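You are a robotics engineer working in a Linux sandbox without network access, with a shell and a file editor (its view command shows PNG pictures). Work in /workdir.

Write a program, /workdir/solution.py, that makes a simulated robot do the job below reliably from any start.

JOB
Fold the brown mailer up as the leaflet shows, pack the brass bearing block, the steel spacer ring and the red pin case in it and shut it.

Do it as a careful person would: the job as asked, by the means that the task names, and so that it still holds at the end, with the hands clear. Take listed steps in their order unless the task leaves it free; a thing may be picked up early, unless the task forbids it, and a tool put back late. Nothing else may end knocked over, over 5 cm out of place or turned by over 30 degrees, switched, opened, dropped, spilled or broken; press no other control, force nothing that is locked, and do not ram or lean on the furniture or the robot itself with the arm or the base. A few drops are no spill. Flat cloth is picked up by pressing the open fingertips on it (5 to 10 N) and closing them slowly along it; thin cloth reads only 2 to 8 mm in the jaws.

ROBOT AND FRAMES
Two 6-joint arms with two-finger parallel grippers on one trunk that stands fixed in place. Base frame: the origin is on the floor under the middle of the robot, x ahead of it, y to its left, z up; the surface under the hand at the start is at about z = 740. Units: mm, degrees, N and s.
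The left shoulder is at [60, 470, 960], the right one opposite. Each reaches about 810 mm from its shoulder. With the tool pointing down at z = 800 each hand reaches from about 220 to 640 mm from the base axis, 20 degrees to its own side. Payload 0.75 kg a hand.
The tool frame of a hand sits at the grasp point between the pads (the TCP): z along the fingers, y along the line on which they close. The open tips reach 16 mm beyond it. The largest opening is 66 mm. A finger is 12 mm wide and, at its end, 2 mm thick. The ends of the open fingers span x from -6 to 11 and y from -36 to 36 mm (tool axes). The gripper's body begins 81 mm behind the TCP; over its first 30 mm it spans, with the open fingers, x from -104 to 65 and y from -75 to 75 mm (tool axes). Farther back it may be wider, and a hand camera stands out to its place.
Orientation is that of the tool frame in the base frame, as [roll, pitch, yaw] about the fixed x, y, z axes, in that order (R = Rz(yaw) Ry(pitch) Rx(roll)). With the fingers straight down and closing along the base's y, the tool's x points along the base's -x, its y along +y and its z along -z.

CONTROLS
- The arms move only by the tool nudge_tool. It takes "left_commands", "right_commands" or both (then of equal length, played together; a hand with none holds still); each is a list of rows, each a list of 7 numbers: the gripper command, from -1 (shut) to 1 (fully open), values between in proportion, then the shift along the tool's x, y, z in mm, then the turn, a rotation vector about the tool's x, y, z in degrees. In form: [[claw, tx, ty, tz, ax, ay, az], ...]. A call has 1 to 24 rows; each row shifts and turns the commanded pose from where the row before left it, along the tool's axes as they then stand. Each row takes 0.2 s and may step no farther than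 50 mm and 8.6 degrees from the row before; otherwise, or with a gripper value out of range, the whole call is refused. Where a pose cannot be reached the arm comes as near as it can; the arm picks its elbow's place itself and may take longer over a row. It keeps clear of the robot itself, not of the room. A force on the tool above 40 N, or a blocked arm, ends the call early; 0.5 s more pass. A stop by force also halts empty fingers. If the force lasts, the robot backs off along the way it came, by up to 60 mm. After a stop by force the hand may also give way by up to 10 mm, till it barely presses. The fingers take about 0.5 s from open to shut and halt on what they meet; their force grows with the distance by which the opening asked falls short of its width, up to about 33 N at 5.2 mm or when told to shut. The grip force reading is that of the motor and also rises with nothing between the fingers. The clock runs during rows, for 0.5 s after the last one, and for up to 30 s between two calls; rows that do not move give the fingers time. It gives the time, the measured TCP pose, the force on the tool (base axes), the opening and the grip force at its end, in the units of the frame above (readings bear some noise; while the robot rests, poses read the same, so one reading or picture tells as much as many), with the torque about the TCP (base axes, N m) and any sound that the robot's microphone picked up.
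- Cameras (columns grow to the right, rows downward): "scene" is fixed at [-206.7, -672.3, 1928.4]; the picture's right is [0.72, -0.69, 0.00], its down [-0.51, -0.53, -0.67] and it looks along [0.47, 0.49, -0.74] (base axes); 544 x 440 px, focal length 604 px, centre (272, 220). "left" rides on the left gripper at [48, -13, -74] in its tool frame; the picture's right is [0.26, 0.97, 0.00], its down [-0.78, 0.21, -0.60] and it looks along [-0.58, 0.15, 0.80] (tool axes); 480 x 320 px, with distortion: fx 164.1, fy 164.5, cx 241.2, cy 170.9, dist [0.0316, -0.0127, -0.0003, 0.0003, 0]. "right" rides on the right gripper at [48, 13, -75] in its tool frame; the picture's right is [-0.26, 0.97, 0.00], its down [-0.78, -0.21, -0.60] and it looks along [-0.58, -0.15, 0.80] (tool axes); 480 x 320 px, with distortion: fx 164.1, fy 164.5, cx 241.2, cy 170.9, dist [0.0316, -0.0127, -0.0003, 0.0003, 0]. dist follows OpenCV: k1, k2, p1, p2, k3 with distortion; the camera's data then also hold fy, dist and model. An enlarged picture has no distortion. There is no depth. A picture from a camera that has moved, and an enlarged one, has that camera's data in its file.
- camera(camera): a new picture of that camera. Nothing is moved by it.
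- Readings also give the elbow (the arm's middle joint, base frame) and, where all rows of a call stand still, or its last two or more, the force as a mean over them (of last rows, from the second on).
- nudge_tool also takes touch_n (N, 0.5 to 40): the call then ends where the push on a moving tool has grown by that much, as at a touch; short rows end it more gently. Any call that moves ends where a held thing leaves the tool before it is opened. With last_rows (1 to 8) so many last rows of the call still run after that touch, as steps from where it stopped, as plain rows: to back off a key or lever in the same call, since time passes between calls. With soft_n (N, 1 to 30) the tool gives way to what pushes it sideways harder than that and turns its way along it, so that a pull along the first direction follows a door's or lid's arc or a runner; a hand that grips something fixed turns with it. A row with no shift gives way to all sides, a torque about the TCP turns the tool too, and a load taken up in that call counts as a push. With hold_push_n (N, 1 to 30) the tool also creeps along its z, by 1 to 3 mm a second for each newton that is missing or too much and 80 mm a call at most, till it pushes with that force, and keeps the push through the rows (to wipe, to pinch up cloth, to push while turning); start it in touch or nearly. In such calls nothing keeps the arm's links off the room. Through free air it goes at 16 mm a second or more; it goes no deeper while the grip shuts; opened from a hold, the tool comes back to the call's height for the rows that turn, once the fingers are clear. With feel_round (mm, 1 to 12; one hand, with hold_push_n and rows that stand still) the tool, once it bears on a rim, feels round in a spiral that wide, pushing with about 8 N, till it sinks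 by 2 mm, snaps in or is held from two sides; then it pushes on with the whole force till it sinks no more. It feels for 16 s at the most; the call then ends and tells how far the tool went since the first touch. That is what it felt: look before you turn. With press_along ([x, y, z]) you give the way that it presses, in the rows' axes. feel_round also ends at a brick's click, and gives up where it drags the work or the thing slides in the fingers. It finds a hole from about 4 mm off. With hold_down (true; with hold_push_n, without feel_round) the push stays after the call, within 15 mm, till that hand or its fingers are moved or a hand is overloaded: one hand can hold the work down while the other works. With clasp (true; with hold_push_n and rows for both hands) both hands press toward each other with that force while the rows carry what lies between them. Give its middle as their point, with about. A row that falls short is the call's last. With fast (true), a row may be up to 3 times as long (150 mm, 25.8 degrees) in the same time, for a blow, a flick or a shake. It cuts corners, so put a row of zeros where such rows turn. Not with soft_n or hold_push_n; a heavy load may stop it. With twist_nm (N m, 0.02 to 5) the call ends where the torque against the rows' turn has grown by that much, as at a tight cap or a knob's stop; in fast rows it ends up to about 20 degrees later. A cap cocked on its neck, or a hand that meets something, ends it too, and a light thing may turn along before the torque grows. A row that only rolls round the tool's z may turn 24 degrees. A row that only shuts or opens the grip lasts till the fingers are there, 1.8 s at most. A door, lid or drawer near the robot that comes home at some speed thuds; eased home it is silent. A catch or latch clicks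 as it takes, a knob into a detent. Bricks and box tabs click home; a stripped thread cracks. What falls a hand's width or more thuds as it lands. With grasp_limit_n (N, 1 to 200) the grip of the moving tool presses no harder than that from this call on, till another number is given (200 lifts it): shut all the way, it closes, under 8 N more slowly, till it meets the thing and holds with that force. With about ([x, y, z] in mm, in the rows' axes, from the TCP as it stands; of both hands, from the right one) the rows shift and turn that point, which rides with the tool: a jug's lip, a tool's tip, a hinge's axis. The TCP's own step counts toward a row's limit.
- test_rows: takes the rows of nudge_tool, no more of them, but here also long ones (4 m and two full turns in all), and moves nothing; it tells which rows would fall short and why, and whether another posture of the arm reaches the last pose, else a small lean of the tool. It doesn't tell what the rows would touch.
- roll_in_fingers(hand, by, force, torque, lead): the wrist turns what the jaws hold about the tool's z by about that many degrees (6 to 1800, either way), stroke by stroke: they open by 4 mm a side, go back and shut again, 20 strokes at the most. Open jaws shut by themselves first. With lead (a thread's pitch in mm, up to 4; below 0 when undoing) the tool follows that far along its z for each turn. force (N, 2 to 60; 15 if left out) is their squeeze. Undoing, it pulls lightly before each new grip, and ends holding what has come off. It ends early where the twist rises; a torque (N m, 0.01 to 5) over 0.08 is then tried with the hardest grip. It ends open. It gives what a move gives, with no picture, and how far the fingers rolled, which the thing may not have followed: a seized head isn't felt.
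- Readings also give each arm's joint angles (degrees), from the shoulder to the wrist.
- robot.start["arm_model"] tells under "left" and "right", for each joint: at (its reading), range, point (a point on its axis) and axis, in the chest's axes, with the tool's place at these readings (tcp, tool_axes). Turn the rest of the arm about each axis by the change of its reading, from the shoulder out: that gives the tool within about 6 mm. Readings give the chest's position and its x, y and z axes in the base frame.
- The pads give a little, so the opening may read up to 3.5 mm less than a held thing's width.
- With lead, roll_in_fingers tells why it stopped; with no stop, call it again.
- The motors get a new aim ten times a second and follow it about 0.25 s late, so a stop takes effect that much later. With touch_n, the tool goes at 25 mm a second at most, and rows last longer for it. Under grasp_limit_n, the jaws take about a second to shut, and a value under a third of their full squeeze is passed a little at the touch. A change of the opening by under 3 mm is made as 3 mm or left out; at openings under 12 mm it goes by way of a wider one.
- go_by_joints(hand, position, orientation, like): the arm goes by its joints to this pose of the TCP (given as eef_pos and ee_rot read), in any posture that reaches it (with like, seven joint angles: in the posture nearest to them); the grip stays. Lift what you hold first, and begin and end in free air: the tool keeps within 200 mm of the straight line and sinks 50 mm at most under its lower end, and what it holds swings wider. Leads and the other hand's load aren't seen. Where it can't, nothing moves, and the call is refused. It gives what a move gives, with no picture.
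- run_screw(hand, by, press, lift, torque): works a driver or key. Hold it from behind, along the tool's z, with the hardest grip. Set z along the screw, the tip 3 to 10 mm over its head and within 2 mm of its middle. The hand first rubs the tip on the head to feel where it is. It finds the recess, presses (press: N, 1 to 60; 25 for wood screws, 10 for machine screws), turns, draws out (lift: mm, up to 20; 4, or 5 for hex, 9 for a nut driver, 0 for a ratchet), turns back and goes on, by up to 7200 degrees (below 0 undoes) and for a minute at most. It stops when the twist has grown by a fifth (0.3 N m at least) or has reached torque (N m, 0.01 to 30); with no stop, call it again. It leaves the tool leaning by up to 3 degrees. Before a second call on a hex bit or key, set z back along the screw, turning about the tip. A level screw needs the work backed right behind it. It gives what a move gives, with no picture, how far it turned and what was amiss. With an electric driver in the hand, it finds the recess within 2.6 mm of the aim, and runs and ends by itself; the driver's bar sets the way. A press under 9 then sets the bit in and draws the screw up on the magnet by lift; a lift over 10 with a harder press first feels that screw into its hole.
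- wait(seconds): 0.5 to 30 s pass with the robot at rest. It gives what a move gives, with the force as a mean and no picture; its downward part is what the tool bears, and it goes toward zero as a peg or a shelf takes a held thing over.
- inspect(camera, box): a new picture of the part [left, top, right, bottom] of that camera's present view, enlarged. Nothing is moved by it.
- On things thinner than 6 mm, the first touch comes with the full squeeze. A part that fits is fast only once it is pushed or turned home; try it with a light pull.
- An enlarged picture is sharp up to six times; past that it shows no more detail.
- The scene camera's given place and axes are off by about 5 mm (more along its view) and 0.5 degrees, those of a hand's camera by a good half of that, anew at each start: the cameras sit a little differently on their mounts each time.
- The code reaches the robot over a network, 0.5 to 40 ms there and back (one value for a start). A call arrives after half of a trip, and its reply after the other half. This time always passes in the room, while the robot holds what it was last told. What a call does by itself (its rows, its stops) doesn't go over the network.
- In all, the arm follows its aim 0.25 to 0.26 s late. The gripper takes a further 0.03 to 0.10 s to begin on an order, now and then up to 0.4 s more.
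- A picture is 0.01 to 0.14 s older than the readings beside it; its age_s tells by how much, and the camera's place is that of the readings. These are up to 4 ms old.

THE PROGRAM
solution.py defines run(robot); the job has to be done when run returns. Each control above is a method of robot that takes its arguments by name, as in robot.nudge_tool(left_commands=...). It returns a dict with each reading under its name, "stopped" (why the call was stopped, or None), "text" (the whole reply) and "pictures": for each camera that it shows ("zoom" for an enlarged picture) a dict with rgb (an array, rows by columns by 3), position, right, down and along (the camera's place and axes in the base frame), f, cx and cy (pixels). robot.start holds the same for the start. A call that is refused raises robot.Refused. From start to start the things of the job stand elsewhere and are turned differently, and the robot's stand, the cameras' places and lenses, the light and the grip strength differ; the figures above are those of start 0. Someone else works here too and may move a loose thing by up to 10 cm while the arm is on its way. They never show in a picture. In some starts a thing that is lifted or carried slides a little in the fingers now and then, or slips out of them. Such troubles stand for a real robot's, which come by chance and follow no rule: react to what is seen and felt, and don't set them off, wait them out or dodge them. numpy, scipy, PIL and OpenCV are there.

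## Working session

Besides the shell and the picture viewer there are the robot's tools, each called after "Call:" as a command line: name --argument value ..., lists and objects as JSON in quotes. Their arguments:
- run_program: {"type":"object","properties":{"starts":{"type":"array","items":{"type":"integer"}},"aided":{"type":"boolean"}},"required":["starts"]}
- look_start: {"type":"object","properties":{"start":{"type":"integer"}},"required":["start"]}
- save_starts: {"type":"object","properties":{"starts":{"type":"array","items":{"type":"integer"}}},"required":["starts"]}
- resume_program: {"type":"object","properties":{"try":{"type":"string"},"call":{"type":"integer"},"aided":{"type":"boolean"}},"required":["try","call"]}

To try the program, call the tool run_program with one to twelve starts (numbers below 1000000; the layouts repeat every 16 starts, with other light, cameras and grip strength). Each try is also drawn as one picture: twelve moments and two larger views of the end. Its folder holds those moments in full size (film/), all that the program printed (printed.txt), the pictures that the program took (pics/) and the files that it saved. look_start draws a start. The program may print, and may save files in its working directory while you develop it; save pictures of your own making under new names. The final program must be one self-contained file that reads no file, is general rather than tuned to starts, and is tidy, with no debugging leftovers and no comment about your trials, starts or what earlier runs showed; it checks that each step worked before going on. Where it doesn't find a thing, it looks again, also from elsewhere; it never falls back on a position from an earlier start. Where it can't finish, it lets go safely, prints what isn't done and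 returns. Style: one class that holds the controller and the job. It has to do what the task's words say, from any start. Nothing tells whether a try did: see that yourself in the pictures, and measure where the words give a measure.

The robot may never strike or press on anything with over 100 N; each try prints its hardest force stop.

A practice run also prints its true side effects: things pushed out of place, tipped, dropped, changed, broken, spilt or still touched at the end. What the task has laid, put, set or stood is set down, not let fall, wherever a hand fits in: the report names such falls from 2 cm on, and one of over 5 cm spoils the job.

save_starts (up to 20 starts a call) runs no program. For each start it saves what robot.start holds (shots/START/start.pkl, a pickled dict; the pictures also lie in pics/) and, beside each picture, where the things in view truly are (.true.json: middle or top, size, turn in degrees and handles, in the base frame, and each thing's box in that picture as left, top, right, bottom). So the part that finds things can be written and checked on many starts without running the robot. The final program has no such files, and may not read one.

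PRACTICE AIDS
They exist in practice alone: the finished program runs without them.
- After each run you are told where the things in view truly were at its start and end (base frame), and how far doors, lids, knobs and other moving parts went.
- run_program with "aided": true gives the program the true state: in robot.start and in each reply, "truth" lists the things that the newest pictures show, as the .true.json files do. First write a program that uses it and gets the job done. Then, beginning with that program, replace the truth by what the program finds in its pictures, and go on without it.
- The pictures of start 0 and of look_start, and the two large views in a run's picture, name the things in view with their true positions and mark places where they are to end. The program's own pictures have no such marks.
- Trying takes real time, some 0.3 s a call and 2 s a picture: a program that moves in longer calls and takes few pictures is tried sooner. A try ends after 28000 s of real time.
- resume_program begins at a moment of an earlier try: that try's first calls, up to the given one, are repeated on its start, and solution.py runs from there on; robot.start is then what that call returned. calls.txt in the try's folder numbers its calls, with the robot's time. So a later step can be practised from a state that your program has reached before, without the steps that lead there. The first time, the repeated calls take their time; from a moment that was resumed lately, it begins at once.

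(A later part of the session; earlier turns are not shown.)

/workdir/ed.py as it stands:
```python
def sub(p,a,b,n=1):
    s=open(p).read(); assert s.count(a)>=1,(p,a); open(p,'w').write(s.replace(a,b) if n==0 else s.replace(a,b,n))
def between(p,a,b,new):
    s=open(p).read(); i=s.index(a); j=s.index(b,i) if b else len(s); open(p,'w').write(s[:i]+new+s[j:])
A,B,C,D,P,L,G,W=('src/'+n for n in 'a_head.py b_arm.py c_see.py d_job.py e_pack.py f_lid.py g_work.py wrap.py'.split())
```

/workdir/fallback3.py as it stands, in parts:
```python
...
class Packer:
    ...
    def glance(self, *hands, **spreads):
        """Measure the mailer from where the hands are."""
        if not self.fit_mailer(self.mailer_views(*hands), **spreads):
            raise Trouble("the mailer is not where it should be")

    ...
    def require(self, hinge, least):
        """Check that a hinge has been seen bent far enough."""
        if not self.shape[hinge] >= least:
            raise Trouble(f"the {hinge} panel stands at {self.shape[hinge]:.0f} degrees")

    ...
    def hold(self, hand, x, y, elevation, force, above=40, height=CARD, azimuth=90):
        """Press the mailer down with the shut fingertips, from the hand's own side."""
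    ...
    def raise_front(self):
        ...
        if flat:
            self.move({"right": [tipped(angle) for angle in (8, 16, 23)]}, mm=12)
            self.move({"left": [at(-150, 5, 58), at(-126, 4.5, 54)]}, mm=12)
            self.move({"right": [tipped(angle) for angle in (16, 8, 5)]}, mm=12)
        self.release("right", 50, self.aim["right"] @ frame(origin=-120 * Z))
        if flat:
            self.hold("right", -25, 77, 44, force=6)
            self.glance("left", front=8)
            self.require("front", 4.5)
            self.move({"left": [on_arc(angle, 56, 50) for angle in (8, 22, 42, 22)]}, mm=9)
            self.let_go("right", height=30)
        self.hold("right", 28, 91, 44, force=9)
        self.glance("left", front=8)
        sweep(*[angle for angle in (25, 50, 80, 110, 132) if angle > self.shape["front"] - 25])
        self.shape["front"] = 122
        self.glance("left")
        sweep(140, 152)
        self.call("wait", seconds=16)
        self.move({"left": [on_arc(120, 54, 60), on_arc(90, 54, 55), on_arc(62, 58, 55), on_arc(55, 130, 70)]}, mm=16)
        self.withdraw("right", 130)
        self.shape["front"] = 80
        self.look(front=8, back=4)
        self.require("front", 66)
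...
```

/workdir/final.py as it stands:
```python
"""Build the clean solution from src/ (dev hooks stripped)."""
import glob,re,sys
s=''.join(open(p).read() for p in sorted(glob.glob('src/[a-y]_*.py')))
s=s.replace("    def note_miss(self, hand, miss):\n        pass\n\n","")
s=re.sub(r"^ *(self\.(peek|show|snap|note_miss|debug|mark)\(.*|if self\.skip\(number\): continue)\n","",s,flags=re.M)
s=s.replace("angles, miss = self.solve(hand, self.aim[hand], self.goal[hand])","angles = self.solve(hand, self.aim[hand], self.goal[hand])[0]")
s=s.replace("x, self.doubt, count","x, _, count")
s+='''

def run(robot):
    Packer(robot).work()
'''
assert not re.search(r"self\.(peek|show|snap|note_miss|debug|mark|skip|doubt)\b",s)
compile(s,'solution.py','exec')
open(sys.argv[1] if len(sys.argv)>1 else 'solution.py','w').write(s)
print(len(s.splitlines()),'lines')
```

```bash
cd /workdir && for d in runs/080_*; do echo "== $d"; awk '/^MARK 5 /{f=1} /^MARK 6 /{f=0} f' $d/log.txt | grep -v '^MARK' | cut -c1-140 | sed -E 's/ +/ /g'; grep -h "NEAR\|TROUBLE\|leafl" $d/log.txt | cut -c1-100; done
```

```text
== runs/080_start224
161 fit 0.00 x 448(+3) y 18(+2) yaw -5(+0)
163 tipped l[-116 -22 79] e[-0.6 -1.7 1.8] f[-4 9 2] g66 r[156 -81 123] e[-0.3 -1.1 3.1] f[-13 -5 4] g2 box(0,-5,-0) tilt6 B62 lid-1 lw
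175 fit 0.01 x 458(+8) y 17(+2) yaw -6(-0) F 5(-5)
177 broken l[-99 -28 39] e[-5.7 -3.5 -2.4] f[-7 11 3] g66 r[-31 -76 4] e[1.6 0.9 -0.4] f[0 0 10] g0 box(-3,-3,-1) F22 B74
187 fit 0.06 x 464(+5) y 20(+3) yaw -4(+1) F 20(-1)
188 132 l[-4 -39 64] e[-2.1 -3.3 0.8] f[-10 10 4] g66 r[20 -95 3] e[1.1 0.6 -0.2] f[0 1 13] g0 box(9,-2,-6) F121 B72
190 fit 0.08 x 475(+3) y 19(+2) yaw -9(+1)
192 152 l[6 -43 51] e[-6.5 -7.3 2.6] f[-15 12 12] g66 r[19 -95 3] e[2.6 -0.5 -0.2] f[0 0 13] g0 box(1,-3,-1) F141 lfe-12 rfe-12
194 held l[8 -43 49] e[-4. -7.3 1. ] f[-10 5 8] g66 r[19 -94 4] e[2.8 -0. 0.4] f[1 -1 13] g0 box(2,-3,-1) F144 lfe-21 rfe-21
202 fit 0.00 x 478(+3) y 18(+2) yaw -10(+0) F 82(-4) B 72(-0)
   NEAR -25 l 61 ['_run_code', 'set_aside', 'pick']
   NEAR 22 r 224 ['_run_code', 'fold_ears', 'fold_ear']
== runs/080_start228
161 fit 0.02 x 451(+0) y 15(-5) yaw -5(+0)
163 tipped l[-120 -20 76] e[-1.7 -2.7 -1.1] f[-4 9 2] g66 r[160 -76 119] e[1.7 1.4 1.5] f[-14 -6 6] g2 box(4,7,-1) tilt9 B62 lid-0 lw9 
175 fit 0.03 x 457(-0) y 16(-4) yaw -6(-0) F 12(+0)
177 broken l[-98 -26 38] e[-4.7 -1.4 -2.9] f[-5 11 3] g66 r[-29 -77 3] e[0.2 1.5 -0.4] f[-2 0 11] g0 box(4,5,-2) F21 B74
187 fit 0.06 x 465(+1) y 20(-4) yaw -5(-0) F 20(-0)
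188 132 l[-2 -37 63] e[-0.3 -2.1 -0.4] f[-11 10 4] g66 r[20 -94 4] e[1.1 1.3 0.3] f[-1 -1 14] g0 box(10,6,-5) F125
190 fit 0.08 x 475(+0) y 20(-5) yaw -10(-0)
192 152 l[7 -43 53] e[-4.9 -7.8 4.7] f[-17 11 9] g66 r[20 -96 4] e[2.2 0.1 0.2] f[0 2 13] g0 box(4,4,-1) F142 B72 lfe-12 rfe-13
194 held l[9 -42 50] e[-3. -6.6 2.2] f[-9 4 8] g66 r[20 -96 4] e[2.2 0.1 0.2] f[1 0 16] g0 box(5,4,-1) F143 lfe-19 rfe-19
202 fit 0.03 x 480(-1) y 19(-4) yaw -11(-0) F 89(+3) B 71(-1)
== runs/080_start235
182 fit 0.00 x 455(+2) y 20(-3) yaw -5(-1)
184 tipped l[-123 -25 77] e[-0.8 -2.6 0.3] f[-4 9 1] g66 r[150 -78 125] e[-0.3 3.4 2.2] f[-15 -6 5] g2 box(-2,7,-0) tilt7 B62 lid-0
196 fit 0.02 x 462(+5) y 19(-4) yaw -6(-0) F 8(-6)
198 broken l[-98 -27 38] e[-4.4 -1.5 -3.4] f[-7 11 4] g66 r[-30 -75 5] e[0.1 2.4 0.1] f[-2 -3 12] g0 box(-3,4,-1) F22 B75
208 fit 0.04 x 469(+5) y 20(-4) yaw -6(+0) F 18(-5)
209 132 l[-5 -38 62] e[-3.7 -3.1 -1.7] f[-14 9 3] g66 r[22 -92 4] e[1.7 1.1 -0.8] f[-1 1 14] g0 box(5,6,-5) F126
211 fit 0.07 x 477(+2) y 22(-4) yaw -12(-1)
213 152 l[6 -45 52] e[-6.6 -9.3 4. ] f[-16 9 10] g66 r[25 -94 4] e[2.7 -0.1 -1. ] f[0 1 13] g0 box(1,3,-0) F142 lfe-12 rfe-12
215 held l[8 -44 50] e[-4.6 -8.5 1.7] f[-10 3 8] g66 r[26 -93 5] e[3.2 0.3 -0.5] f[0 0 14] g0 box(1,3,-0) F144 lfe-20 rfe-20
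223 fit 0.02 x 481(+2) y 22(-3) yaw -13(-1) F 86(+1) B 73(-0)
== runs/080_start236
196 fit 0.00 x 457(+1) y 19(-1) yaw -5(-0)
198 tipped l[-125 -26 78] e[-1.2 -3. 0.5] f[-3 8 1] g66 r[147 -79 127] e[-0.5 0.8 3.3] f[-15 -5 5] g2 box(-1,3,-1) tilt7 B62 lid0 lw10
211 fit 0.03 x 464(+2) y 18(-2) yaw -7(-0) F 11(-2)
213 broken l[-98 -26 39] e[-4. -1. -2.4] f[-7 9 3] g66 r[-29 -77 3] e[0.8 1.2 -0.2] f[-1 -1 9] g0 box(3,1,-2) F24 B75
223 fit 0.05 x 479(+8) y 19(-2) yaw -7(-0) F 16(-8)
224 132 l[-4 -38 62] e[-3. -2.9 -1.6] f[-13 9 3] g66 r[16 -93 3] e[3.1 0.1 0.1] f[3 2 12] g0 box(8,3,-8) F127
226 fit 0.10 x 488(+0) y 20(-1) yaw -15(-0)
228 152 l[7 -44 53] e[-5. -8.5 4.5] f[-17 8 10] g66 r[21 -94 3] e[3.6 0. 0.2] f[2 3 12] g0 box(3,1,-1) F142 B73 lfe-13 rfe-13
230 held l[8 -44 51] e[-3.7 -8.7 2.7] f[-9 3 8] g66 r[21 -94 3] e[3.6 0. 0.2] f[3 3 12] g0 box(3,1,-1) F144 lfe-20 rfe-20
238 fit 0.01 x 492(+1) y 20(-1) yaw -17(+0) F 83(-3) B 74(+0)
   NEAR -60 l 35 ['_run_code', 'set_aside', 'pick']
```

```bash
cd /workdir && cat > /tmp/e1.py <<'E'
from ed import *
sub(D,'''            self.require("front", 4.5)
''','')
sub(D,'''        self.hold("right", 28, 91, 44, force=9)
        self.glance("left", front=8)
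''','''        self.hold("right", 28, 91, 44, force=9)
        self.glance("left", front=8)
        self.require("front", 9)
''')
E
PYTHONPATH=. python3 /tmp/e1.py && python3 final.py && awk 'length>120' solution.py | wc -l && diff fallback3.py solution.py; rm -rf src_ok12; cp -r src src_ok12; python3 -m pyflakes solution.py 2>&1 | head -3
```

```text
1580 lines
0
973,975c973,978
<         """Tip the floor up by the lid to get a finger under the front wall; bend that right over, so it stays up."""
<         def at(x, z, elevation):
<             return self.lower_tip("left", (x, 22, z), 180, elevation, -90, opening=opening)
---
>         """Tip the floor up by the lid to get a finger under the front wall; bend that right over, so it stays up.
> 
>         The finger pushes close to the one that holds the floor, or the mailer would swivel about that.
>         """
>         def at(x, z, elevation, azimuth=180):
>             return self.lower_tip("left", (x, -25, z), azimuth, elevation, -90, opening=opening)
979c982
<             return at(x, z, elevation)
---
>             return at(x, z, elevation, np.interp(angle, (25, 110), (180, 160)))
982,983c985,986
<             self.move({"left": [on_arc(angle, 54, min(62, 44 + angle / 7)) for angle in angles]}, mm=9,
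<                       pushes={"left": [angle / 50 * way(0, 90 - angle) for angle in angles]})
---
>             path = [on_arc(angle, np.interp(angle, (50, 80), (54, 59)), min(62, 44 + angle / 7)) for angle in angles]
>             self.move({"left": path}, pushes={"left": [angle / 50 * way(0, 90 - angle) for angle in angles]}, mm=9)
991c994
<         self.shape.update(x=458, y=-15, yaw=-11)
---
>         self.shape.update(x=456, y=20, yaw=-6)
1004d1006
<             self.require("front", 4.5)
1008a1011
>         self.require("front", 9)
python3.13: No module named pyflakes
```

Call:
run_program --starts '[248,249,250,251,252,253,254,255,256,257,258,259]' --aided false

```text
start 248: the program ran to its end; ended at 939 s after 601 calls; force stops 0; side effects: none; picture: runs/081_start248/film.png
truly, at the start (base frame, mm): brown mailer middle [288.0, 120.0, 741.0], turned -124.0 degrees; brass bearing block middle [440.0, -244.0, 748.0], turned -80.0 degrees; brown mailer inside top [292.0, 117.0, 743.0], turned -124.0 degrees; steel spacer ring middle [519.0, 308.0, 748.0], turned -100.0 degrees; red pin case middle [529.0, 464.0, 749.0], turned -14.0 degrees; brown mailer right back ear middle [296.0, -49.0, 741.0], turned to 0.0 degrees (shut 90.0, open 0.0); brown mailer right lid wing middle [388.0, -99.0, 741.0], turned to 0.0 degrees (shut 90.0, open 0.0); brown mailer back wall middle [374.0, 62.0, 741.0], turned to -0.0 degrees (shut 90.0, open 0.0); brown mailer lid middle [457.0, 5.0, 741.0], turned to -0.0 degrees (shut 90.0, open 0.0); brown mailer left inner wall middle [414.0, 305.0, 741.0], turned to 0.0 degrees (shut 90.0, open 0.0); brown mailer right outer wall middle [207.0, 0.0, 741.0], turned to -0.0 degrees (shut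 90.0, open 0.0); brown mailer left wall top middle [392.0, 272.0, 741.0], turned to 0.0 degrees (shut 90.0, open 0.0); brown mailer right wall top middle [184.0, -33.0, 741.0], turned to 0.0 degrees (shut 90.0, open 0.0); brown mailer right inner wall middle [162.0, -66.0, 741.0], turned to 0.0 degrees (shut 90.0, open 0.0); brown mailer left outer wall middle [370.0, 240.0, 741.0], turned to 0.0 degrees (shut 90.0, open 0.0); brown mailer tuck flap middle [538.0, -50.0, 741.0], turned to -0.0 degrees (shut 90.0, open 0.0)
truly, at the end (base frame, mm): brown mailer middle [443.0, 1.0, 741.0], turned -87.0 degrees; brown mailer left wall top middle [438.0, 106.0, 814.0], turned to 92.8 degrees (shut 90.0, open 0.0); brown mailer right wall top middle [448.0, -104.0, 815.0], turned to 87.5 degrees (shut 90.0, open 0.0); brown mailer left outer wall middle [438.0, 109.0, 778.0], turned to 89.6 degrees (shut 90.0, open 0.0); brown mailer right outer wall middle [448.0, -107.0, 778.0], turned to 89.6 degrees (shut 90.0, open 0.0); brown mailer left lid wing middle [439.0, 98.0, 785.0], turned to 89.2 degrees (shut 90.0, open 0.0); brown mailer left inner wall middle [438.0, 102.0, 778.0], turned to 86.7 degrees (shut 90.0, open 0.0); brown mailer right lid wing middle [448.0, -96.0, 785.0], turned to 89.2 degrees (shut 90.0, open 0.0); brown mailer right inner wall middle [448.0, -100.0, 779.0], turned to 91.9 degrees (shut 90.0, open 0.0); brown mailer lid middle [443.0, 1.0, 812.0], turned to 91.0 degrees (shut 90.0, open 0.0); brown mailer back wall middle [509.0, 4.0, 778.0], turned to 91.0 degrees (shut 90.0, open 0.0); brown mailer front wall middle [376.0, -2.0, 778.0], turned to 89.3 degrees (shut 90.0, open 0.0); brown mailer tuck flap middle [379.0, -2.0, 777.0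], turned to 88.7 degrees (shut 90.0, open 0.0); leaflet middle [742.0, 69.0, 873.0], turned -91.0 degrees
truly, parts that move: brown mailer right back ear turns from 90 (shut) to 0 (open) degrees: 0 at the start, -1 to 129.3 on the way, 89.6 at the end; brown mailer right lid wing turns from 90 (shut) to 0 (open) degrees: 0 at the start, -0.6 to 109.9 on the way, 89.2 at the end; brown mailer back wall turns from 90 (shut) to 0 (open) degrees: -0 at the start, -0 to 140 on the way, 91 at the end; brown mailer lid turns from 90 (shut) to 0 (open) degrees: -0 at the start, -1.8 to 91 on the way, 91 at the end; brown mailer left inner wall turns from 90 (shut) to 0 (open) degrees: 0 at the start, 0 to 110.1 on the way, 86.7 at the end; brown mailer right outer wall turns from 90 (shut) to 0 (open) degrees: -0 at the start, -0 to 90.4 on the way, 89.6 at the end; brown mailer left wall top turns from 90 (shut) to 0 (open) degrees: 0 at the start, 0 to 98.1 on the way, 92.8 at the end; brown mailer right wall top turns from 90 (shut) to 0 (open) degrees: 0 at the start, 0 to 98.2 on the way, 87.5 at the end
Could not set the brass bearing block aside: a move was stopped: stopped in row 1 (right hand): the held thing left the tool; the commanded pose is now the measured one
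The mailer is folded, packed and shut.

start 249: the program ran to its end; ended at 926 s after 580 calls; force stops 0; side effects: none; picture: runs/081_start249/film.png
truly, at the start (base frame, mm): brown mailer middle [239.0, 14.0, 741.0], turned -99.0 degrees; brass bearing block middle [422.0, -299.0, 748.0], turned -86.0 degrees; brown mailer inside top [243.0, 14.0, 743.0], turned -99.0 degrees; steel spacer ring middle [438.0, 245.0, 748.0], turned 109.0 degrees; red pin case middle [574.0, 275.0, 749.0], turned 143.0 degrees; brown mailer left back ear middle [360.0, 132.0, 741.0], turned to 0.0 degrees (shut 90.0, open 0.0); brown mailer left wall top middle [267.0, 197.0, 741.0], turned to 0.0 degrees (shut 90.0, open 0.0); brown mailer left inner wall middle [273.0, 236.0, 741.0], turned to 0.0 degrees (shut 90.0, open 0.0); brown mailer left outer wall middle [261.0, 157.0, 741.0], turned to 0.0 degrees (shut 90.0, open 0.0); brown mailer left lid wing middle [461.0, 107.0, 741.0], turned to 0.0 degrees (shut 90.0, open 0.0); brown mailer right back ear middle [320.0, -135.0, 741.0], turned to 0.0 degrees (shut 90.0, open 0.0); brown mailer right outer wall middle [218.0, -129.0, 741.0], turned to -0.0 degrees (shut 90.0, open 0.0); brown mailer back wall middle [341.0, -1.0, 741.0], turned to -0.0 degrees (shut 90.0, open 0.0); brown mailer right wall top middle [212.0, -169.0, 741.0], turned to 0.0 degrees (shut 90.0, open 0.0); brown mailer right inner wall middle [206.0, -208.0, 741.0], turned to 0.0 degrees (shut 90.0, open 0.0); brown mailer right lid wing middle [424.0, -140.0, 741.0], turned to 0.0 degrees (shut 90.0, open 0.0)
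truly, at the end (base frame, mm): brown mailer left wall top middle [453.0, 105.0, 814.0], turned to 93.0 degrees (shut 90.0, open 0.0); brown mailer right wall top middle [444.0, -106.0, 815.0], turned to 85.7 degrees (shut 90.0, open 0.0); brown mailer left outer wall middle [453.0, 108.0, 778.0], turned to 89.6 degrees (shut 90.0, open 0.0); brown mailer right outer wall middle [444.0, -109.0, 778.0], turned to 89.6 degrees (shut 90.0, open 0.0); brown mailer left lid wing middle [453.0, 97.0, 785.0], turned to 89.2 degrees (shut 90.0, open 0.0); brown mailer left inner wall middle [453.0, 101.0, 778.0], turned to 86.4 degrees (shut 90.0, open 0.0); brown mailer right lid wing middle [445.0, -98.0, 785.0], turned to 89.2 degrees (shut 90.0, open 0.0); brown mailer right inner wall middle [444.0, -102.0, 779.0], turned to 93.8 degrees (shut 90.0, open 0.0); brown mailer lid middle [449.0, 0.0, 812.0], turned to 91.0 degrees (shut 90.0, open 0.0); brown mailer front wall middle [381.0, 2.0, 778.0], turned to 89.3 degrees (shut 90.0, open 0.0); brown mailer tuck flap middle [384.0, 2.0, 777.0], turned to 88.7 degrees (shut 90.0, open 0.0); brown mailer back wall middle [514.0, -3.0, 778.0], turned to 91.0 degrees (shut 90.0, open 0.0); leaflet middle [749.0, 94.0, 873.0], turned -91.0 degrees
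truly, parts that move: brown mailer left back ear turns from 90 (shut) to 0 (open) degrees: 0 at the start, -8.8 to 131.5 on the way, 89.6 at the end; brown mailer left wall top turns from 90 (shut) to 0 (open) degrees: 0 at the start, -0.2 to 97.8 on the way, 93 at the end; brown mailer left inner wall turns from 90 (shut) to 0 (open) degrees: 0 at the start, -0.1 to 111.7 on the way, 86.4 at the end; brown mailer left outer wall turns from 90 (shut) to 0 (open) degrees: 0 at the start, 0 to 90.4 on the way, 89.6 at the end; brown mailer left lid wing turns from 90 (shut) to 0 (open) degrees: 0 at the start, 0 to 114.7 on the way, 89.2 at the end; brown mailer right back ear turns from 90 (shut) to 0 (open) degrees: 0 at the start, -1.2 to 133.6 on the way, 89.6 at the end; brown mailer right outer wall turns from 90 (shut) to 0 (open) degrees: -0 at the start, -0 to 90.4 on the way, 89.6 at the end; brown mailer back wall turns from 90 (shut) to 0 (open) degrees: -0 at the start, -0 to 140.3 on the way, 91 at the end
The mailer is folded, packed and shut.

start 250: the program ran to its end; ended at 924 s after 583 calls; force stops 0; side effects: none; picture: runs/081_start250/film.png
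truly, at the start (base frame, mm): brown mailer middle [310.0, 34.0, 741.0], turned -126.0 degrees; brass bearing block middle [580.0, -323.0, 748.0], turned 9.0 degrees; brown mailer inside top [313.0, 32.0, 743.0], turned -126.0 degrees; steel spacer ring middle [387.0, 333.0, 748.0], turned 88.0 degrees; red pin case middle [594.0, 329.0, 749.0], turned -83.0 degrees; brown mailer right back ear middle [314.0, -135.0, 741.0], turned to 0.0 degrees (shut 90.0, open 0.0); brown mailer right lid wing middle [404.0, -187.0, 741.0], turned to 0.0 degrees (shut 90.0, open 0.0); brown mailer back wall middle [393.0, -26.0, 741.0], turned to -0.0 degrees (shut 90.0, open 0.0); brown mailer right outer wall middle [225.0, -84.0, 741.0], turned to -0.0 degrees (shut 90.0, open 0.0); brown mailer left inner wall middle [440.0, 216.0, 741.0], turned to 0.0 degrees (shut 90.0, open 0.0); brown mailer right wall top middle [202.0, -116.0, 741.0], turned to 0.0 degrees (shut 90.0, open 0.0); brown mailer lid middle [476.0, -85.0, 741.0], turned to -0.0 degrees (shut 90.0, open 0.0); brown mailer right inner wall middle [179.0, -148.0, 741.0], turned to 0.0 degrees (shut 90.0, open 0.0); brown mailer left wall top middle [417.0, 184.0, 741.0], turned to 0.0 degrees (shut 90.0, open 0.0); brown mailer left front ear middle [306.0, 203.0, 741.0], turned to -0.0 degrees (shut 90.0, open 0.0); brown mailer left outer wall middle [394.0, 152.0, 741.0], turned to 0.0 degrees (shut 90.0, open 0.0)
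truly, at the end (base frame, mm): brown mailer middle [452.0, 11.0, 741.0], turned -90.0 degrees; brown mailer right wall top middle [453.0, -94.0, 815.0], turned to 85.1 degrees (shut 90.0, open 0.0); brown mailer left wall top middle [452.0, 116.0, 814.0], turned to 92.7 degrees (shut 90.0, open 0.0); brown mailer right outer wall middle [453.0, -98.0, 778.0], turned to 89.6 degrees (shut 90.0, open 0.0); brown mailer left outer wall middle [452.0, 119.0, 778.0], turned to 89.6 degrees (shut 90.0, open 0.0); brown mailer right lid wing middle [453.0, -87.0, 785.0], turned to 89.2 degrees (shut 90.0, open 0.0); brown mailer left lid wing middle [452.0, 108.0, 785.0], turned to 89.2 degrees (shut 90.0, open 0.0); brown mailer right inner wall middle [453.0, -91.0, 779.0], turned to 94.3 degrees (shut 90.0, open 0.0); brown mailer left inner wall middle [452.0, 112.0, 778.0], turned to 86.7 degrees (shut 90.0, open 0.0); brown mailer lid middle [453.0, 11.0, 812.0], turned to 91.0 degrees (shut 90.0, open 0.0); brown mailer front wall middle [385.0, 11.0, 778.0], turned to 89.3 degrees (shut 90.0, open 0.0); brown mailer tuck flap middle [388.0, 11.0, 777.0], turned to 88.7 degrees (shut 90.0, open 0.0); brown mailer back wall middle [518.0, 11.0, 778.0], turned to 91.0 degrees (shut 90.0, open 0.0); leaflet middle [796.0, -36.0, 873.0], turned -90.0 degrees
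truly, parts that move: brown mailer right back ear turns from 90 (shut) to 0 (open) degrees: 0 at the start, -1 to 139.6 on the way, 89.6 at the end; brown mailer right lid wing turns from 90 (shut) to 0 (open) degrees: 0 at the start, -1.2 to 117 on the way, 89.2 at the end; brown mailer back wall turns from 90 (shut) to 0 (open) degrees: -0 at the start, -0 to 96.4 on the way, 91 at the end; brown mailer right outer wall turns from 90 (shut) to 0 (open) degrees: -0 at the start, -0.2 to 90.4 on the way, 89.6 at the end; brown mailer left inner wall turns from 90 (shut) to 0 (open) degrees: 0 at the start, 0 to 109.7 on the way, 86.7 at the end; brown mailer right wall top turns from 90 (shut) to 0 (open) degrees: 0 at the start, -0.1 to 98.1 on the way, 85.1 at the end; brown mailer lid turns from 90 (shut) to 0 (open) degrees: -0 at the start, -3.6 to 91 on the way, 91 at the end; brown mailer right inner wall turns from 90 (shut) to 0 (open) degrees: 0 at the start, -0.2 to 110.3 on the way, 94.3 at the end
The mailer is folded, packed and shut.

start 251: the program ran to its end; ended at 941 s after 597 calls; force stops 1, the hardest at 40 N; side effects: none; picture: runs/081_start251/film.png
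truly, at the start (base frame, mm): brown mailer middle [305.0, 45.0, 741.0], turned -92.0 degrees; brass bearing block middle [540.0, -294.0, 748.0], turned -170.0 degrees; brown mailer inside top [309.0, 45.0, 743.0], turned -92.0 degrees; steel spacer ring middle [427.0, 271.0, 748.0], turned 80.0 degrees; red pin case middle [559.0, 289.0, 749.0], turned 139.0 degrees; brown mailer right outer wall middle [300.0, -99.0, 741.0], turned to -0.0 degrees (shut 90.0, open 0.0); brown mailer right wall top middle [299.0, -139.0, 741.0], turned to 0.0 degrees (shut 90.0, open 0.0); brown mailer left outer wall middle [310.0, 190.0, 741.0], turned to 0.0 degrees (shut 90.0, open 0.0); brown mailer right front ear middle [199.0, -86.0, 741.0], turned to -0.0 degrees (shut 90.0, open 0.0); brown mailer left wall top middle [311.0, 230.0, 741.0], turned to 0.0 degrees (shut 90.0, open 0.0); brown mailer right inner wall middle [298.0, -179.0, 741.0], turned to 0.0 degrees (shut 90.0, open 0.0); brown mailer left back ear middle [411.0, 177.0, 741.0], turned to 0.0 degrees (shut 90.0, open 0.0); brown mailer left inner wall middle [313.0, 269.0, 741.0], turned to 0.0 degrees (shut 90.0, open 0.0); brown mailer left front ear middle [208.0, 184.0, 741.0], turned to -0.0 degrees (shut 90.0, open 0.0); brown mailer right back ear middle [402.0, -93.0, 741.0], turned to 0.0 degrees (shut 90.0, open 0.0); brown mailer front wall middle [202.0, 49.0, 741.0], turned to 0.0 degrees (shut 90.0, open 0.0)
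truly, at the end (base frame, mm): brown mailer left wall top middle [446.0, 108.0, 815.0], turned to 88.0 degrees (shut 90.0, open 0.0); brown mailer right wall top middle [448.0, -103.0, 815.0], turned to 88.3 degrees (shut 90.0, open 0.0); brown mailer left outer wall middle [446.0, 111.0, 778.0], turned to 89.6 degrees (shut 90.0, open 0.0); brown mailer right outer wall middle [448.0, -106.0, 778.0], turned to 89.6 degrees (shut 90.0, open 0.0); brown mailer left lid wing middle [447.0, 100.0, 785.0], turned to 89.2 degrees (shut 90.0, open 0.0); brown mailer left inner wall middle [446.0, 104.0, 779.0], turned to 91.5 degrees (shut 90.0, open 0.0); brown mailer right lid wing middle [448.0, -95.0, 785.0], turned to 89.2 degrees (shut 90.0, open 0.0); brown mailer right inner wall middle [448.0, -99.0, 779.0], turned to 91.1 degrees (shut 90.0, open 0.0); brown mailer lid middle [447.0, 2.0, 812.0], turned to 91.0 degrees (shut 90.0, open 0.0); brown mailer back wall middle [513.0, 3.0, 778.0], turned to 91.0 degrees (shut 90.0, open 0.0); brown mailer tuck flap middle [383.0, 2.0, 777.0], turned to 88.7 degrees (shut 90.0, open 0.0); brown mailer front wall middle [380.0, 2.0, 778.0], turned to 89.3 degrees (shut 90.0, open 0.0); leaflet middle [799.0, -50.0, 873.0], turned -90.0 degrees
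truly, parts that move: brown mailer right outer wall turns from 90 (shut) to 0 (open) degrees: -0 at the start, -0 to 90.4 on the way, 89.6 at the end; brown mailer right wall top turns from 90 (shut) to 0 (open) degrees: 0 at the start, 0 to 97.3 on the way, 88.3 at the end; brown mailer left outer wall turns from 90 (shut) to 0 (open) degrees: 0 at the start, 0 to 90.4 on the way, 89.6 at the end; brown mailer right front ear turns from 90 (shut) to 0 (open) degrees: -0 at the start, -19.8 to 138.2 on the way, 89.6 at the end; brown mailer left wall top turns from 90 (shut) to 0 (open) degrees: 0 at the start, -0.3 to 96.8 on the way, 88 at the end; brown mailer right inner wall turns from 90 (shut) to 0 (open) degrees: 0 at the start, 0 to 109.1 on the way, 91.1 at the end; brown mailer left back ear turns from 90 (shut) to 0 (open) degrees: 0 at the start, -8.5 to 135.2 on the way, 89.6 at the end; brown mailer left inner wall turns from 90 (shut) to 0 (open) degrees: 0 at the start, -0.2 to 111 on the way, 91.5 at the end
Could not fold the right side wall: a move was stopped: stopped in row 6 (right hand): the force on the tool passed its limit at 40 N (the readings are from after the stop); the commanded pose is now the measured one
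The mailer is folded, packed and shut.

start 252: the program ran to its end; ended at 937 s after 587 calls; force stops 0; side effects: none; picture: runs/081_start252/film.png
truly, at the start (base frame, mm): brown mailer middle [288.0, 14.0, 741.0], turned -64.0 degrees; brass bearing block middle [637.0, -364.0, 748.0], turned 38.0 degrees; brown mailer inside top [292.0, 16.0, 743.0], turned -64.0 degrees; steel spacer ring middle [700.0, 220.0, 748.0], turned 75.0 degrees; red pin case middle [548.0, 296.0, 749.0], turned 180.0 degrees; brown mailer left lid wing middle [419.0, 216.0, 741.0], turned to 0.0 degrees (shut 90.0, open 0.0); brown mailer left back ear middle [321.0, 180.0, 741.0], turned to 0.0 degrees (shut 90.0, open 0.0); brown mailer back wall middle [381.0, 59.0, 741.0], turned to -0.0 degrees (shut 90.0, open 0.0); brown mailer lid middle [473.0, 103.0, 741.0], turned to -0.0 degrees (shut 90.0, open 0.0); brown mailer left outer wall middle [225.0, 145.0, 741.0], turned to 0.0 degrees (shut 90.0, open 0.0); brown mailer left wall top middle [208.0, 181.0, 741.0], turned to 0.0 degrees (shut 90.0, open 0.0); brown mailer tuck flap middle [561.0, 145.0, 741.0], turned to -0.0 degrees (shut 90.0, open 0.0); brown mailer left inner wall middle [191.0, 216.0, 741.0], turned to 0.0 degrees (shut 90.0, open 0.0); brown mailer right lid wing middle [527.0, -9.0, 741.0], turned to 0.0 degrees (shut 90.0, open 0.0); brown mailer right front ear middle [255.0, -151.0, 741.0], turned to -0.0 degrees (shut 90.0, open 0.0); brown mailer right outer wall middle [351.0, -116.0, 741.0], turned to -0.0 degrees (shut 90.0, open 0.0)
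truly, at the end (base frame, mm): brown mailer left wall top middle [470.0, 108.0, 814.0], turned to 91.5 degrees (shut 90.0, open 0.0); brown mailer right wall top middle [462.0, -102.0, 815.0], turned to 83.1 degrees (shut 90.0, open 0.0); brown mailer left outer wall middle [470.0, 112.0, 778.0], turned to 89.6 degrees (shut 90.0, open 0.0); brown mailer right outer wall middle [462.0, -105.0, 778.0], turned to 89.7 degrees (shut 90.0, open 0.0); brown mailer left lid wing middle [470.0, 100.0, 785.0], turned to 89.2 degrees (shut 90.0, open 0.0); brown mailer left inner wall middle [469.0, 104.0, 778.0], turned to 87.9 degrees (shut 90.0, open 0.0); brown mailer right lid wing middle [463.0, -94.0, 785.0], turned to 89.2 degrees (shut 90.0, open 0.0); brown mailer right inner wall middle [462.0, -98.0, 779.0], turned to 96.3 degrees (shut 90.0, open 0.0); brown mailer lid middle [466.0, 3.0, 812.0], turned to 91.0 degrees (shut 90.0, open 0.0); brown mailer front wall middle [399.0, 5.0, 778.0], turned to 89.3 degrees (shut 90.0, open 0.0); brown mailer tuck flap middle [402.0, 5.0, 777.0], turned to 88.7 degrees (shut 90.0, open 0.0); brown mailer back wall middle [532.0, 1.0, 778.0], turned to 91.0 degrees (shut 90.0, open 0.0); leaflet middle [793.0, -61.0, 873.0], turned -90.0 degrees
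truly, parts that move: brown mailer left lid wing turns from 90 (shut) to 0 (open) degrees: 0 at the start, 0 to 114.9 on the way, 89.2 at the end; brown mailer left back ear turns from 90 (shut) to 0 (open) degrees: 0 at the start, -6.9 to 133.2 on the way, 89.6 at the end; brown mailer back wall turns from 90 (shut) to 0 (open) degrees: -0 at the start, -0 to 139.4 on the way, 91 at the end; brown mailer lid turns from 90 (shut) to 0 (open) degrees: -0 at the start, -2.8 to 91 on the way, 91 at the end; brown mailer left outer wall turns from 90 (shut) to 0 (open) degrees: 0 at the start, 0 to 90.4 on the way, 89.6 at the end; brown mailer left wall top turns from 90 (shut) to 0 (open) degrees: 0 at the start, 0 to 98.4 on the way, 91.5 at the end; brown mailer tuck flap turns from 90 (shut) to 0 (open) degrees: -0 at the start, -0 to 123 on the way, 88.7 at the end; brown mailer left inner wall turns from 90 (shut) to 0 (open) degrees: 0 at the start, 0 to 110.7 on the way, 87.9 at the end
The mailer is folded, packed and shut.

start 253: the program ran to its end; ended at 948 s after 615 calls; force stops 0; side effects: none; picture: runs/081_start253/film.png
truly, at the start (base frame, mm): brown mailer middle [296.0, 87.0, 741.0], turned -106.0 degrees; brass bearing block middle [647.0, -284.0, 748.0], turned 22.0 degrees; brown mailer inside top [300.0, 86.0, 743.0], turned -106.0 degrees; steel spacer ring middle [267.0, 323.0, 748.0], turned -50.0 degrees; red pin case middle [517.0, 284.0, 749.0], turned 82.0 degrees; brown mailer right outer wall middle [257.0, -52.0, 741.0], turned to -0.0 degrees (shut 90.0, open 0.0); brown mailer right wall top middle [247.0, -91.0, 741.0], turned to 0.0 degrees (shut 90.0, open 0.0); brown mailer right back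 ear middle [358.0, -70.0, 741.0], turned to 0.0 degrees (shut 90.0, open 0.0); brown mailer right inner wall middle [236.0, -128.0, 741.0], turned to 0.0 degrees (shut 90.0, open 0.0); brown mailer right front ear middle [162.0, -15.0, 741.0], turned to -0.0 degrees (shut 90.0, open 0.0); brown mailer back wall middle [396.0, 60.0, 741.0], turned to -0.0 degrees (shut 90.0, open 0.0); brown mailer right lid wing middle [461.0, -88.0, 741.0], turned to 0.0 degrees (shut 90.0, open 0.0); brown mailer front wall middle [197.0, 115.0, 741.0], turned to 0.0 degrees (shut 90.0, open 0.0); brown mailer lid middle [493.0, 32.0, 741.0], turned to -0.0 degrees (shut 90.0, open 0.0); brown mailer left wall top middle [346.0, 266.0, 741.0], turned to 0.0 degrees (shut 90.0, open 0.0); brown mailer left outer wall middle [335.0, 227.0, 741.0], turned to 0.0 degrees (shut 90.0, open 0.0)
truly, at the end (base frame, mm): brown mailer right wall top middle [443.0, -102.0, 815.0], turned to 84.9 degrees (shut 90.0, open 0.0); brown mailer left wall top middle [444.0, 109.0, 815.0], turned to 83.4 degrees (shut 90.0, open 0.0); brown mailer right outer wall middle [443.0, -105.0, 778.0], turned to 89.6 degrees (shut 90.0, open 0.0); brown mailer left outer wall middle [444.0, 112.0, 778.0], turned to 89.7 degrees (shut 90.0, open 0.0); brown mailer right lid wing middle [443.0, -94.0, 785.0], turned to 89.2 degrees (shut 90.0, open 0.0); brown mailer right inner wall middle [443.0, -98.0, 779.0], turned to 94.5 degrees (shut 90.0, open 0.0); brown mailer left lid wing middle [444.0, 101.0, 785.0], turned to 89.2 degrees (shut 90.0, open 0.0); brown mailer left inner wall middle [444.0, 105.0, 779.0], turned to 96.0 degrees (shut 90.0, open 0.0); brown mailer lid middle [443.0, 3.0, 812.0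], turned to 91.0 degrees (shut 90.0, open 0.0); brown mailer back wall middle [509.0, 3.0, 778.0], turned to 91.0 degrees (shut 90.0, open 0.0); brown mailer tuck flap middle [379.0, 4.0, 777.0], turned to 88.7 degrees (shut 90.0, open 0.0); brown mailer front wall middle [376.0, 4.0, 778.0], turned to 89.3 degrees (shut 90.0, open 0.0); leaflet middle [750.0, 43.0, 873.0], turned -91.0 degrees
truly, parts that move: brown mailer right outer wall turns from 90 (shut) to 0 (open) degrees: -0 at the start, -0 to 90.4 on the way, 89.6 at the end; brown mailer right wall top turns from 90 (shut) to 0 (open) degrees: 0 at the start, 0 to 94.3 on the way, 84.9 at the end; brown mailer right back ear turns from 90 (shut) to 0 (open) degrees: 0 at the start, -1 to 140.5 on the way, 89.6 at the end; brown mailer right inner wall turns from 90 (shut) to 0 (open) degrees: 0 at the start, 0 to 111.7 on the way, 94.5 at the end; brown mailer right front ear turns from 90 (shut) to 0 (open) degrees: -0 at the start, -21.8 to 140.3 on the way, 89.6 at the end; brown mailer back wall turns from 90 (shut) to 0 (open) degrees: -0 at the start, -0 to 140.4 on the way, 91 at the end; brown mailer right lid wing turns from 90 (shut) to 0 (open) degrees: 0 at the start, -0.7 to 116.8 on the way, 89.2 at the end; brown mailer front wall turns from 90 (shut) to 0 (open) degrees: 0 at the start, 0 to 144.4 on the way, 89.3 at the end
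Could not pack the brass bearing block: a move was stopped: stopped in row 1 (right hand): the held thing left the tool; the commanded pose is now the measured one
The mailer is folded, packed and shut.

start 254: the program ran to its end; ended at 980 s after 619 calls; force stops 0; side effects: none; picture: runs/081_start254/film.png
truly, at the start (base frame, mm): brown mailer middle [320.0, -9.0, 741.0], turned -92.0 degrees; brass bearing block middle [547.0, -320.0, 748.0], turned 101.0 degrees; brown mailer inside top [324.0, -9.0, 743.0], turned -92.0 degrees; steel spacer ring middle [512.0, 187.0, 748.0], turned -93.0 degrees; red pin case middle [531.0, 311.0, 749.0], turned 82.0 degrees; brown mailer right outer wall middle [316.0, -154.0, 741.0], turned to -0.0 degrees (shut 90.0, open 0.0); brown mailer right wall top middle [315.0, -194.0, 741.0], turned to 0.0 degrees (shut 90.0, open 0.0); brown mailer right back ear middle [418.0, -147.0, 741.0], turned to 0.0 degrees (shut 90.0, open 0.0); brown mailer left inner wall middle [327.0, 215.0, 741.0], turned to 0.0 degrees (shut 90.0, open 0.0); brown mailer left wall top middle [326.0, 176.0, 741.0], turned to 0.0 degrees (shut 90.0, open 0.0); brown mailer right front ear middle [215.0, -141.0, 741.0], turned to -0.0 degrees (shut 90.0, open 0.0); brown mailer right inner wall middle [314.0, -233.0, 741.0], turned to 0.0 degrees (shut 90.0, open 0.0); brown mailer back wall middle [423.0, -12.0, 741.0], turned to -0.0 degrees (shut 90.0, open 0.0); brown mailer left back ear middle [426.0, 123.0, 741.0], turned to 0.0 degrees (shut 90.0, open 0.0); brown mailer left outer wall middle [325.0, 136.0, 741.0], turned to 0.0 degrees (shut 90.0, open 0.0); brown mailer front wall middle [218.0, -6.0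, 741.0], turned to 0.0 degrees (shut 90.0, open 0.0)
truly, at the end (base frame, mm): brown mailer left wall top middle [471.0, 87.0, 814.0], turned to 91.4 degrees (shut 90.0, open 0.0); brown mailer right wall top middle [454.0, -122.0, 815.0], turned to 82.5 degrees (shut 90.0, open 0.0); brown mailer left outer wall middle [471.0, 91.0, 778.0], turned to 89.6 degrees (shut 90.0, open 0.0); brown mailer right outer wall middle [454.0, -126.0, 778.0], turned to 89.7 degrees (shut 90.0, open 0.0); brown mailer left lid wing middle [471.0, 80.0, 785.0], turned to 89.2 degrees (shut 90.0, open 0.0); brown mailer left inner wall middle [471.0, 84.0, 778.0], turned to 88.0 degrees (shut 90.0, open 0.0); brown mailer right lid wing middle [455.0, -115.0, 785.0], turned to 89.2 degrees (shut 90.0, open 0.0); brown mailer right inner wall middle [454.0, -118.0, 779.0], turned to 96.9 degrees (shut 90.0, open 0.0); brown mailer lid middle [463.0, -17.0, 812.0], turned to 91.0 degrees (shut 90.0, open 0.0); brown mailer front wall middle [396.0, -12.0, 778.0], turned to 89.3 degrees (shut 90.0, open 0.0); brown mailer tuck flap middle [399.0, -12.0, 777.0], turned to 88.7 degrees (shut 90.0, open 0.0); brown mailer back wall middle [528.0, -23.0, 778.0], turned to 91.0 degrees (shut 90.0, open 0.0); leaflet middle [794.0, -58.0, 873.0], turned -89.0 degrees
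truly, parts that move: brown mailer right outer wall turns from 90 (shut) to 0 (open) degrees: -0 at the start, -0 to 90.4 on the way, 89.7 at the end; brown mailer right wall top turns from 90 (shut) to 0 (open) degrees: 0 at the start, -0.1 to 98.2 on the way, 82.5 at the end; brown mailer right back ear turns from 90 (shut) to 0 (open) degrees: 0 at the start, -1.2 to 135 on the way, 89.6 at the end; brown mailer left inner wall turns from 90 (shut) to 0 (open) degrees: 0 at the start, 0 to 112.2 on the way, 88 at the end; brown mailer left wall top turns from 90 (shut) to 0 (open) degrees: 0 at the start, 0 to 98.1 on the way, 91.4 at the end; brown mailer right front ear turns from 90 (shut) to 0 (open) degrees: -0 at the start, -22 to 141.6 on the way, 89.6 at the end; brown mailer right inner wall turns from 90 (shut) to 0 (open) degrees: 0 at the start, -0.1 to 115.5 on the way, 96.9 at the end; brown mailer back wall turns from 90 (shut) to 0 (open) degrees: -0 at the start, -0 to 139.4 on the way, 91 at the end
Could not bend the tuck: the tuck panel stands at 24 degrees
Could not bend the tuck: the left hand has missed its panel
The mailer is folded, packed and shut.

start 255: the program ran to its end; ended at 910 s after 579 calls; force stops 0; side effects: none; picture: runs/081_start255/film.png
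truly, at the start (base frame, mm): brown mailer middle [274.0, 1.0, 741.0], turned -114.0 degrees; brass bearing block middle [569.0, -214.0, 748.0], turned -145.0 degrees; brown mailer inside top [278.0, -1.0, 743.0], turned -114.0 degrees; steel spacer ring middle [520.0, 371.0, 748.0], turned -120.0 degrees; red pin case middle [541.0, 213.0, 749.0], turned -148.0 degrees; brown mailer back wall middle [369.0, -41.0, 741.0], turned to -0.0 degrees (shut 90.0, open 0.0); brown mailer right back ear middle [312.0, -164.0, 741.0], turned to 0.0 degrees (shut 90.0, open 0.0); brown mailer lid middle [461.0, -83.0, 741.0], turned to -0.0 degrees (shut 90.0, open 0.0); brown mailer right lid wing middle [411.0, -197.0, 741.0], turned to 0.0 degrees (shut 90.0, open 0.0); brown mailer right outer wall middle [215.0, -131.0, 741.0], turned to -0.0 degrees (shut 90.0, open 0.0); brown mailer left inner wall middle [366.0, 205.0, 741.0], turned to 0.0 degrees (shut 90.0, open 0.0); brown mailer left wall top middle [350.0, 170.0, 741.0], turned to 0.0 degrees (shut 90.0, open 0.0); brown mailer right wall top middle [199.0, -168.0, 741.0], turned to 0.0 degrees (shut 90.0, open 0.0); brown mailer left back ear middle [423.0, 82.0, 741.0], turned to 0.0 degrees (shut 90.0, open 0.0); brown mailer left outer wall middle [334.0, 133.0, 741.0], turned to 0.0 degrees (shut 90.0, open 0.0); brown mailer left lid wing middle [513.0, 31.0, 741.0], turned to 0.0 degrees (shut 90.0, open 0.0)
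truly, at the end (base frame, mm): brown mailer right wall top middle [453.0, -101.0, 814.0], turned to 93.5 degrees (shut 90.0, open 0.0); brown mailer left wall top middle [450.0, 109.0, 814.0], turned to 93.0 degrees (shut 90.0, open 0.0); brown mailer right outer wall middle [453.0, -105.0, 778.0], turned to 89.6 degrees (shut 90.0, open 0.0); brown mailer left outer wall middle [450.0, 112.0, 778.0], turned to 89.6 degrees (shut 90.0, open 0.0); brown mailer right lid wing middle [454.0, -93.0, 785.0], turned to 89.2 degrees (shut 90.0, open 0.0); brown mailer left lid wing middle [450.0, 101.0, 785.0], turned to 89.2 degrees (shut 90.0, open 0.0); brown mailer right inner wall middle [453.0, -97.0, 778.0], turned to 85.9 degrees (shut 90.0, open 0.0); brown mailer left inner wall middle [450.0, 105.0, 778.0], turned to 86.4 degrees (shut 90.0, open 0.0); brown mailer lid middle [452.0, 4.0, 812.0], turned to 91.0 degrees (shut 90.0, open 0.0); brown mailer back wall middle [517.0, 5.0, 778.0], turned to 91.0 degrees (shut 90.0, open 0.0); brown mailer tuck flap middle [388.0, 3.0, 777.0], turned to 88.7 degrees (shut 90.0, open 0.0); brown mailer front wall middle [385.0, 3.0, 778.0], turned to 89.3 degrees (shut 90.0, open 0.0); leaflet middle [747.0, 61.0, 873.0], turned -92.0 degrees
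truly, parts that move: brown mailer back wall turns from 90 (shut) to 0 (open) degrees: -0 at the start, -0 to 140.2 on the way, 91 at the end; brown mailer right back ear turns from 90 (shut) to 0 (open) degrees: 0 at the start, -1.2 to 133.7 on the way, 89.6 at the end; brown mailer lid turns from 90 (shut) to 0 (open) degrees: -0 at the start, -1.3 to 91 on the way, 91 at the end; brown mailer right lid wing turns from 90 (shut) to 0 (open) degrees: 0 at the start, -0.4 to 113.4 on the way, 89.2 at the end; brown mailer right outer wall turns from 90 (shut) to 0 (open) degrees: -0 at the start, -0 to 90.4 on the way, 89.6 at the end; brown mailer left inner wall turns from 90 (shut) to 0 (open) degrees: 0 at the start, 0 to 112 on the way, 86.4 at the end; brown mailer left wall top turns from 90 (shut) to 0 (open) degrees: 0 at the start, 0 to 98.3 on the way, 93 at the end; brown mailer right wall top turns from 90 (shut) to 0 (open) degrees: 0 at the start, -0.1 to 99.3 on the way, 93.5 at the end
The mailer is folded, packed and shut.

start 256: the program ran to its end; ended at 917 s after 556 calls; force stops 0; side effects: none; picture: runs/081_start256/film.png
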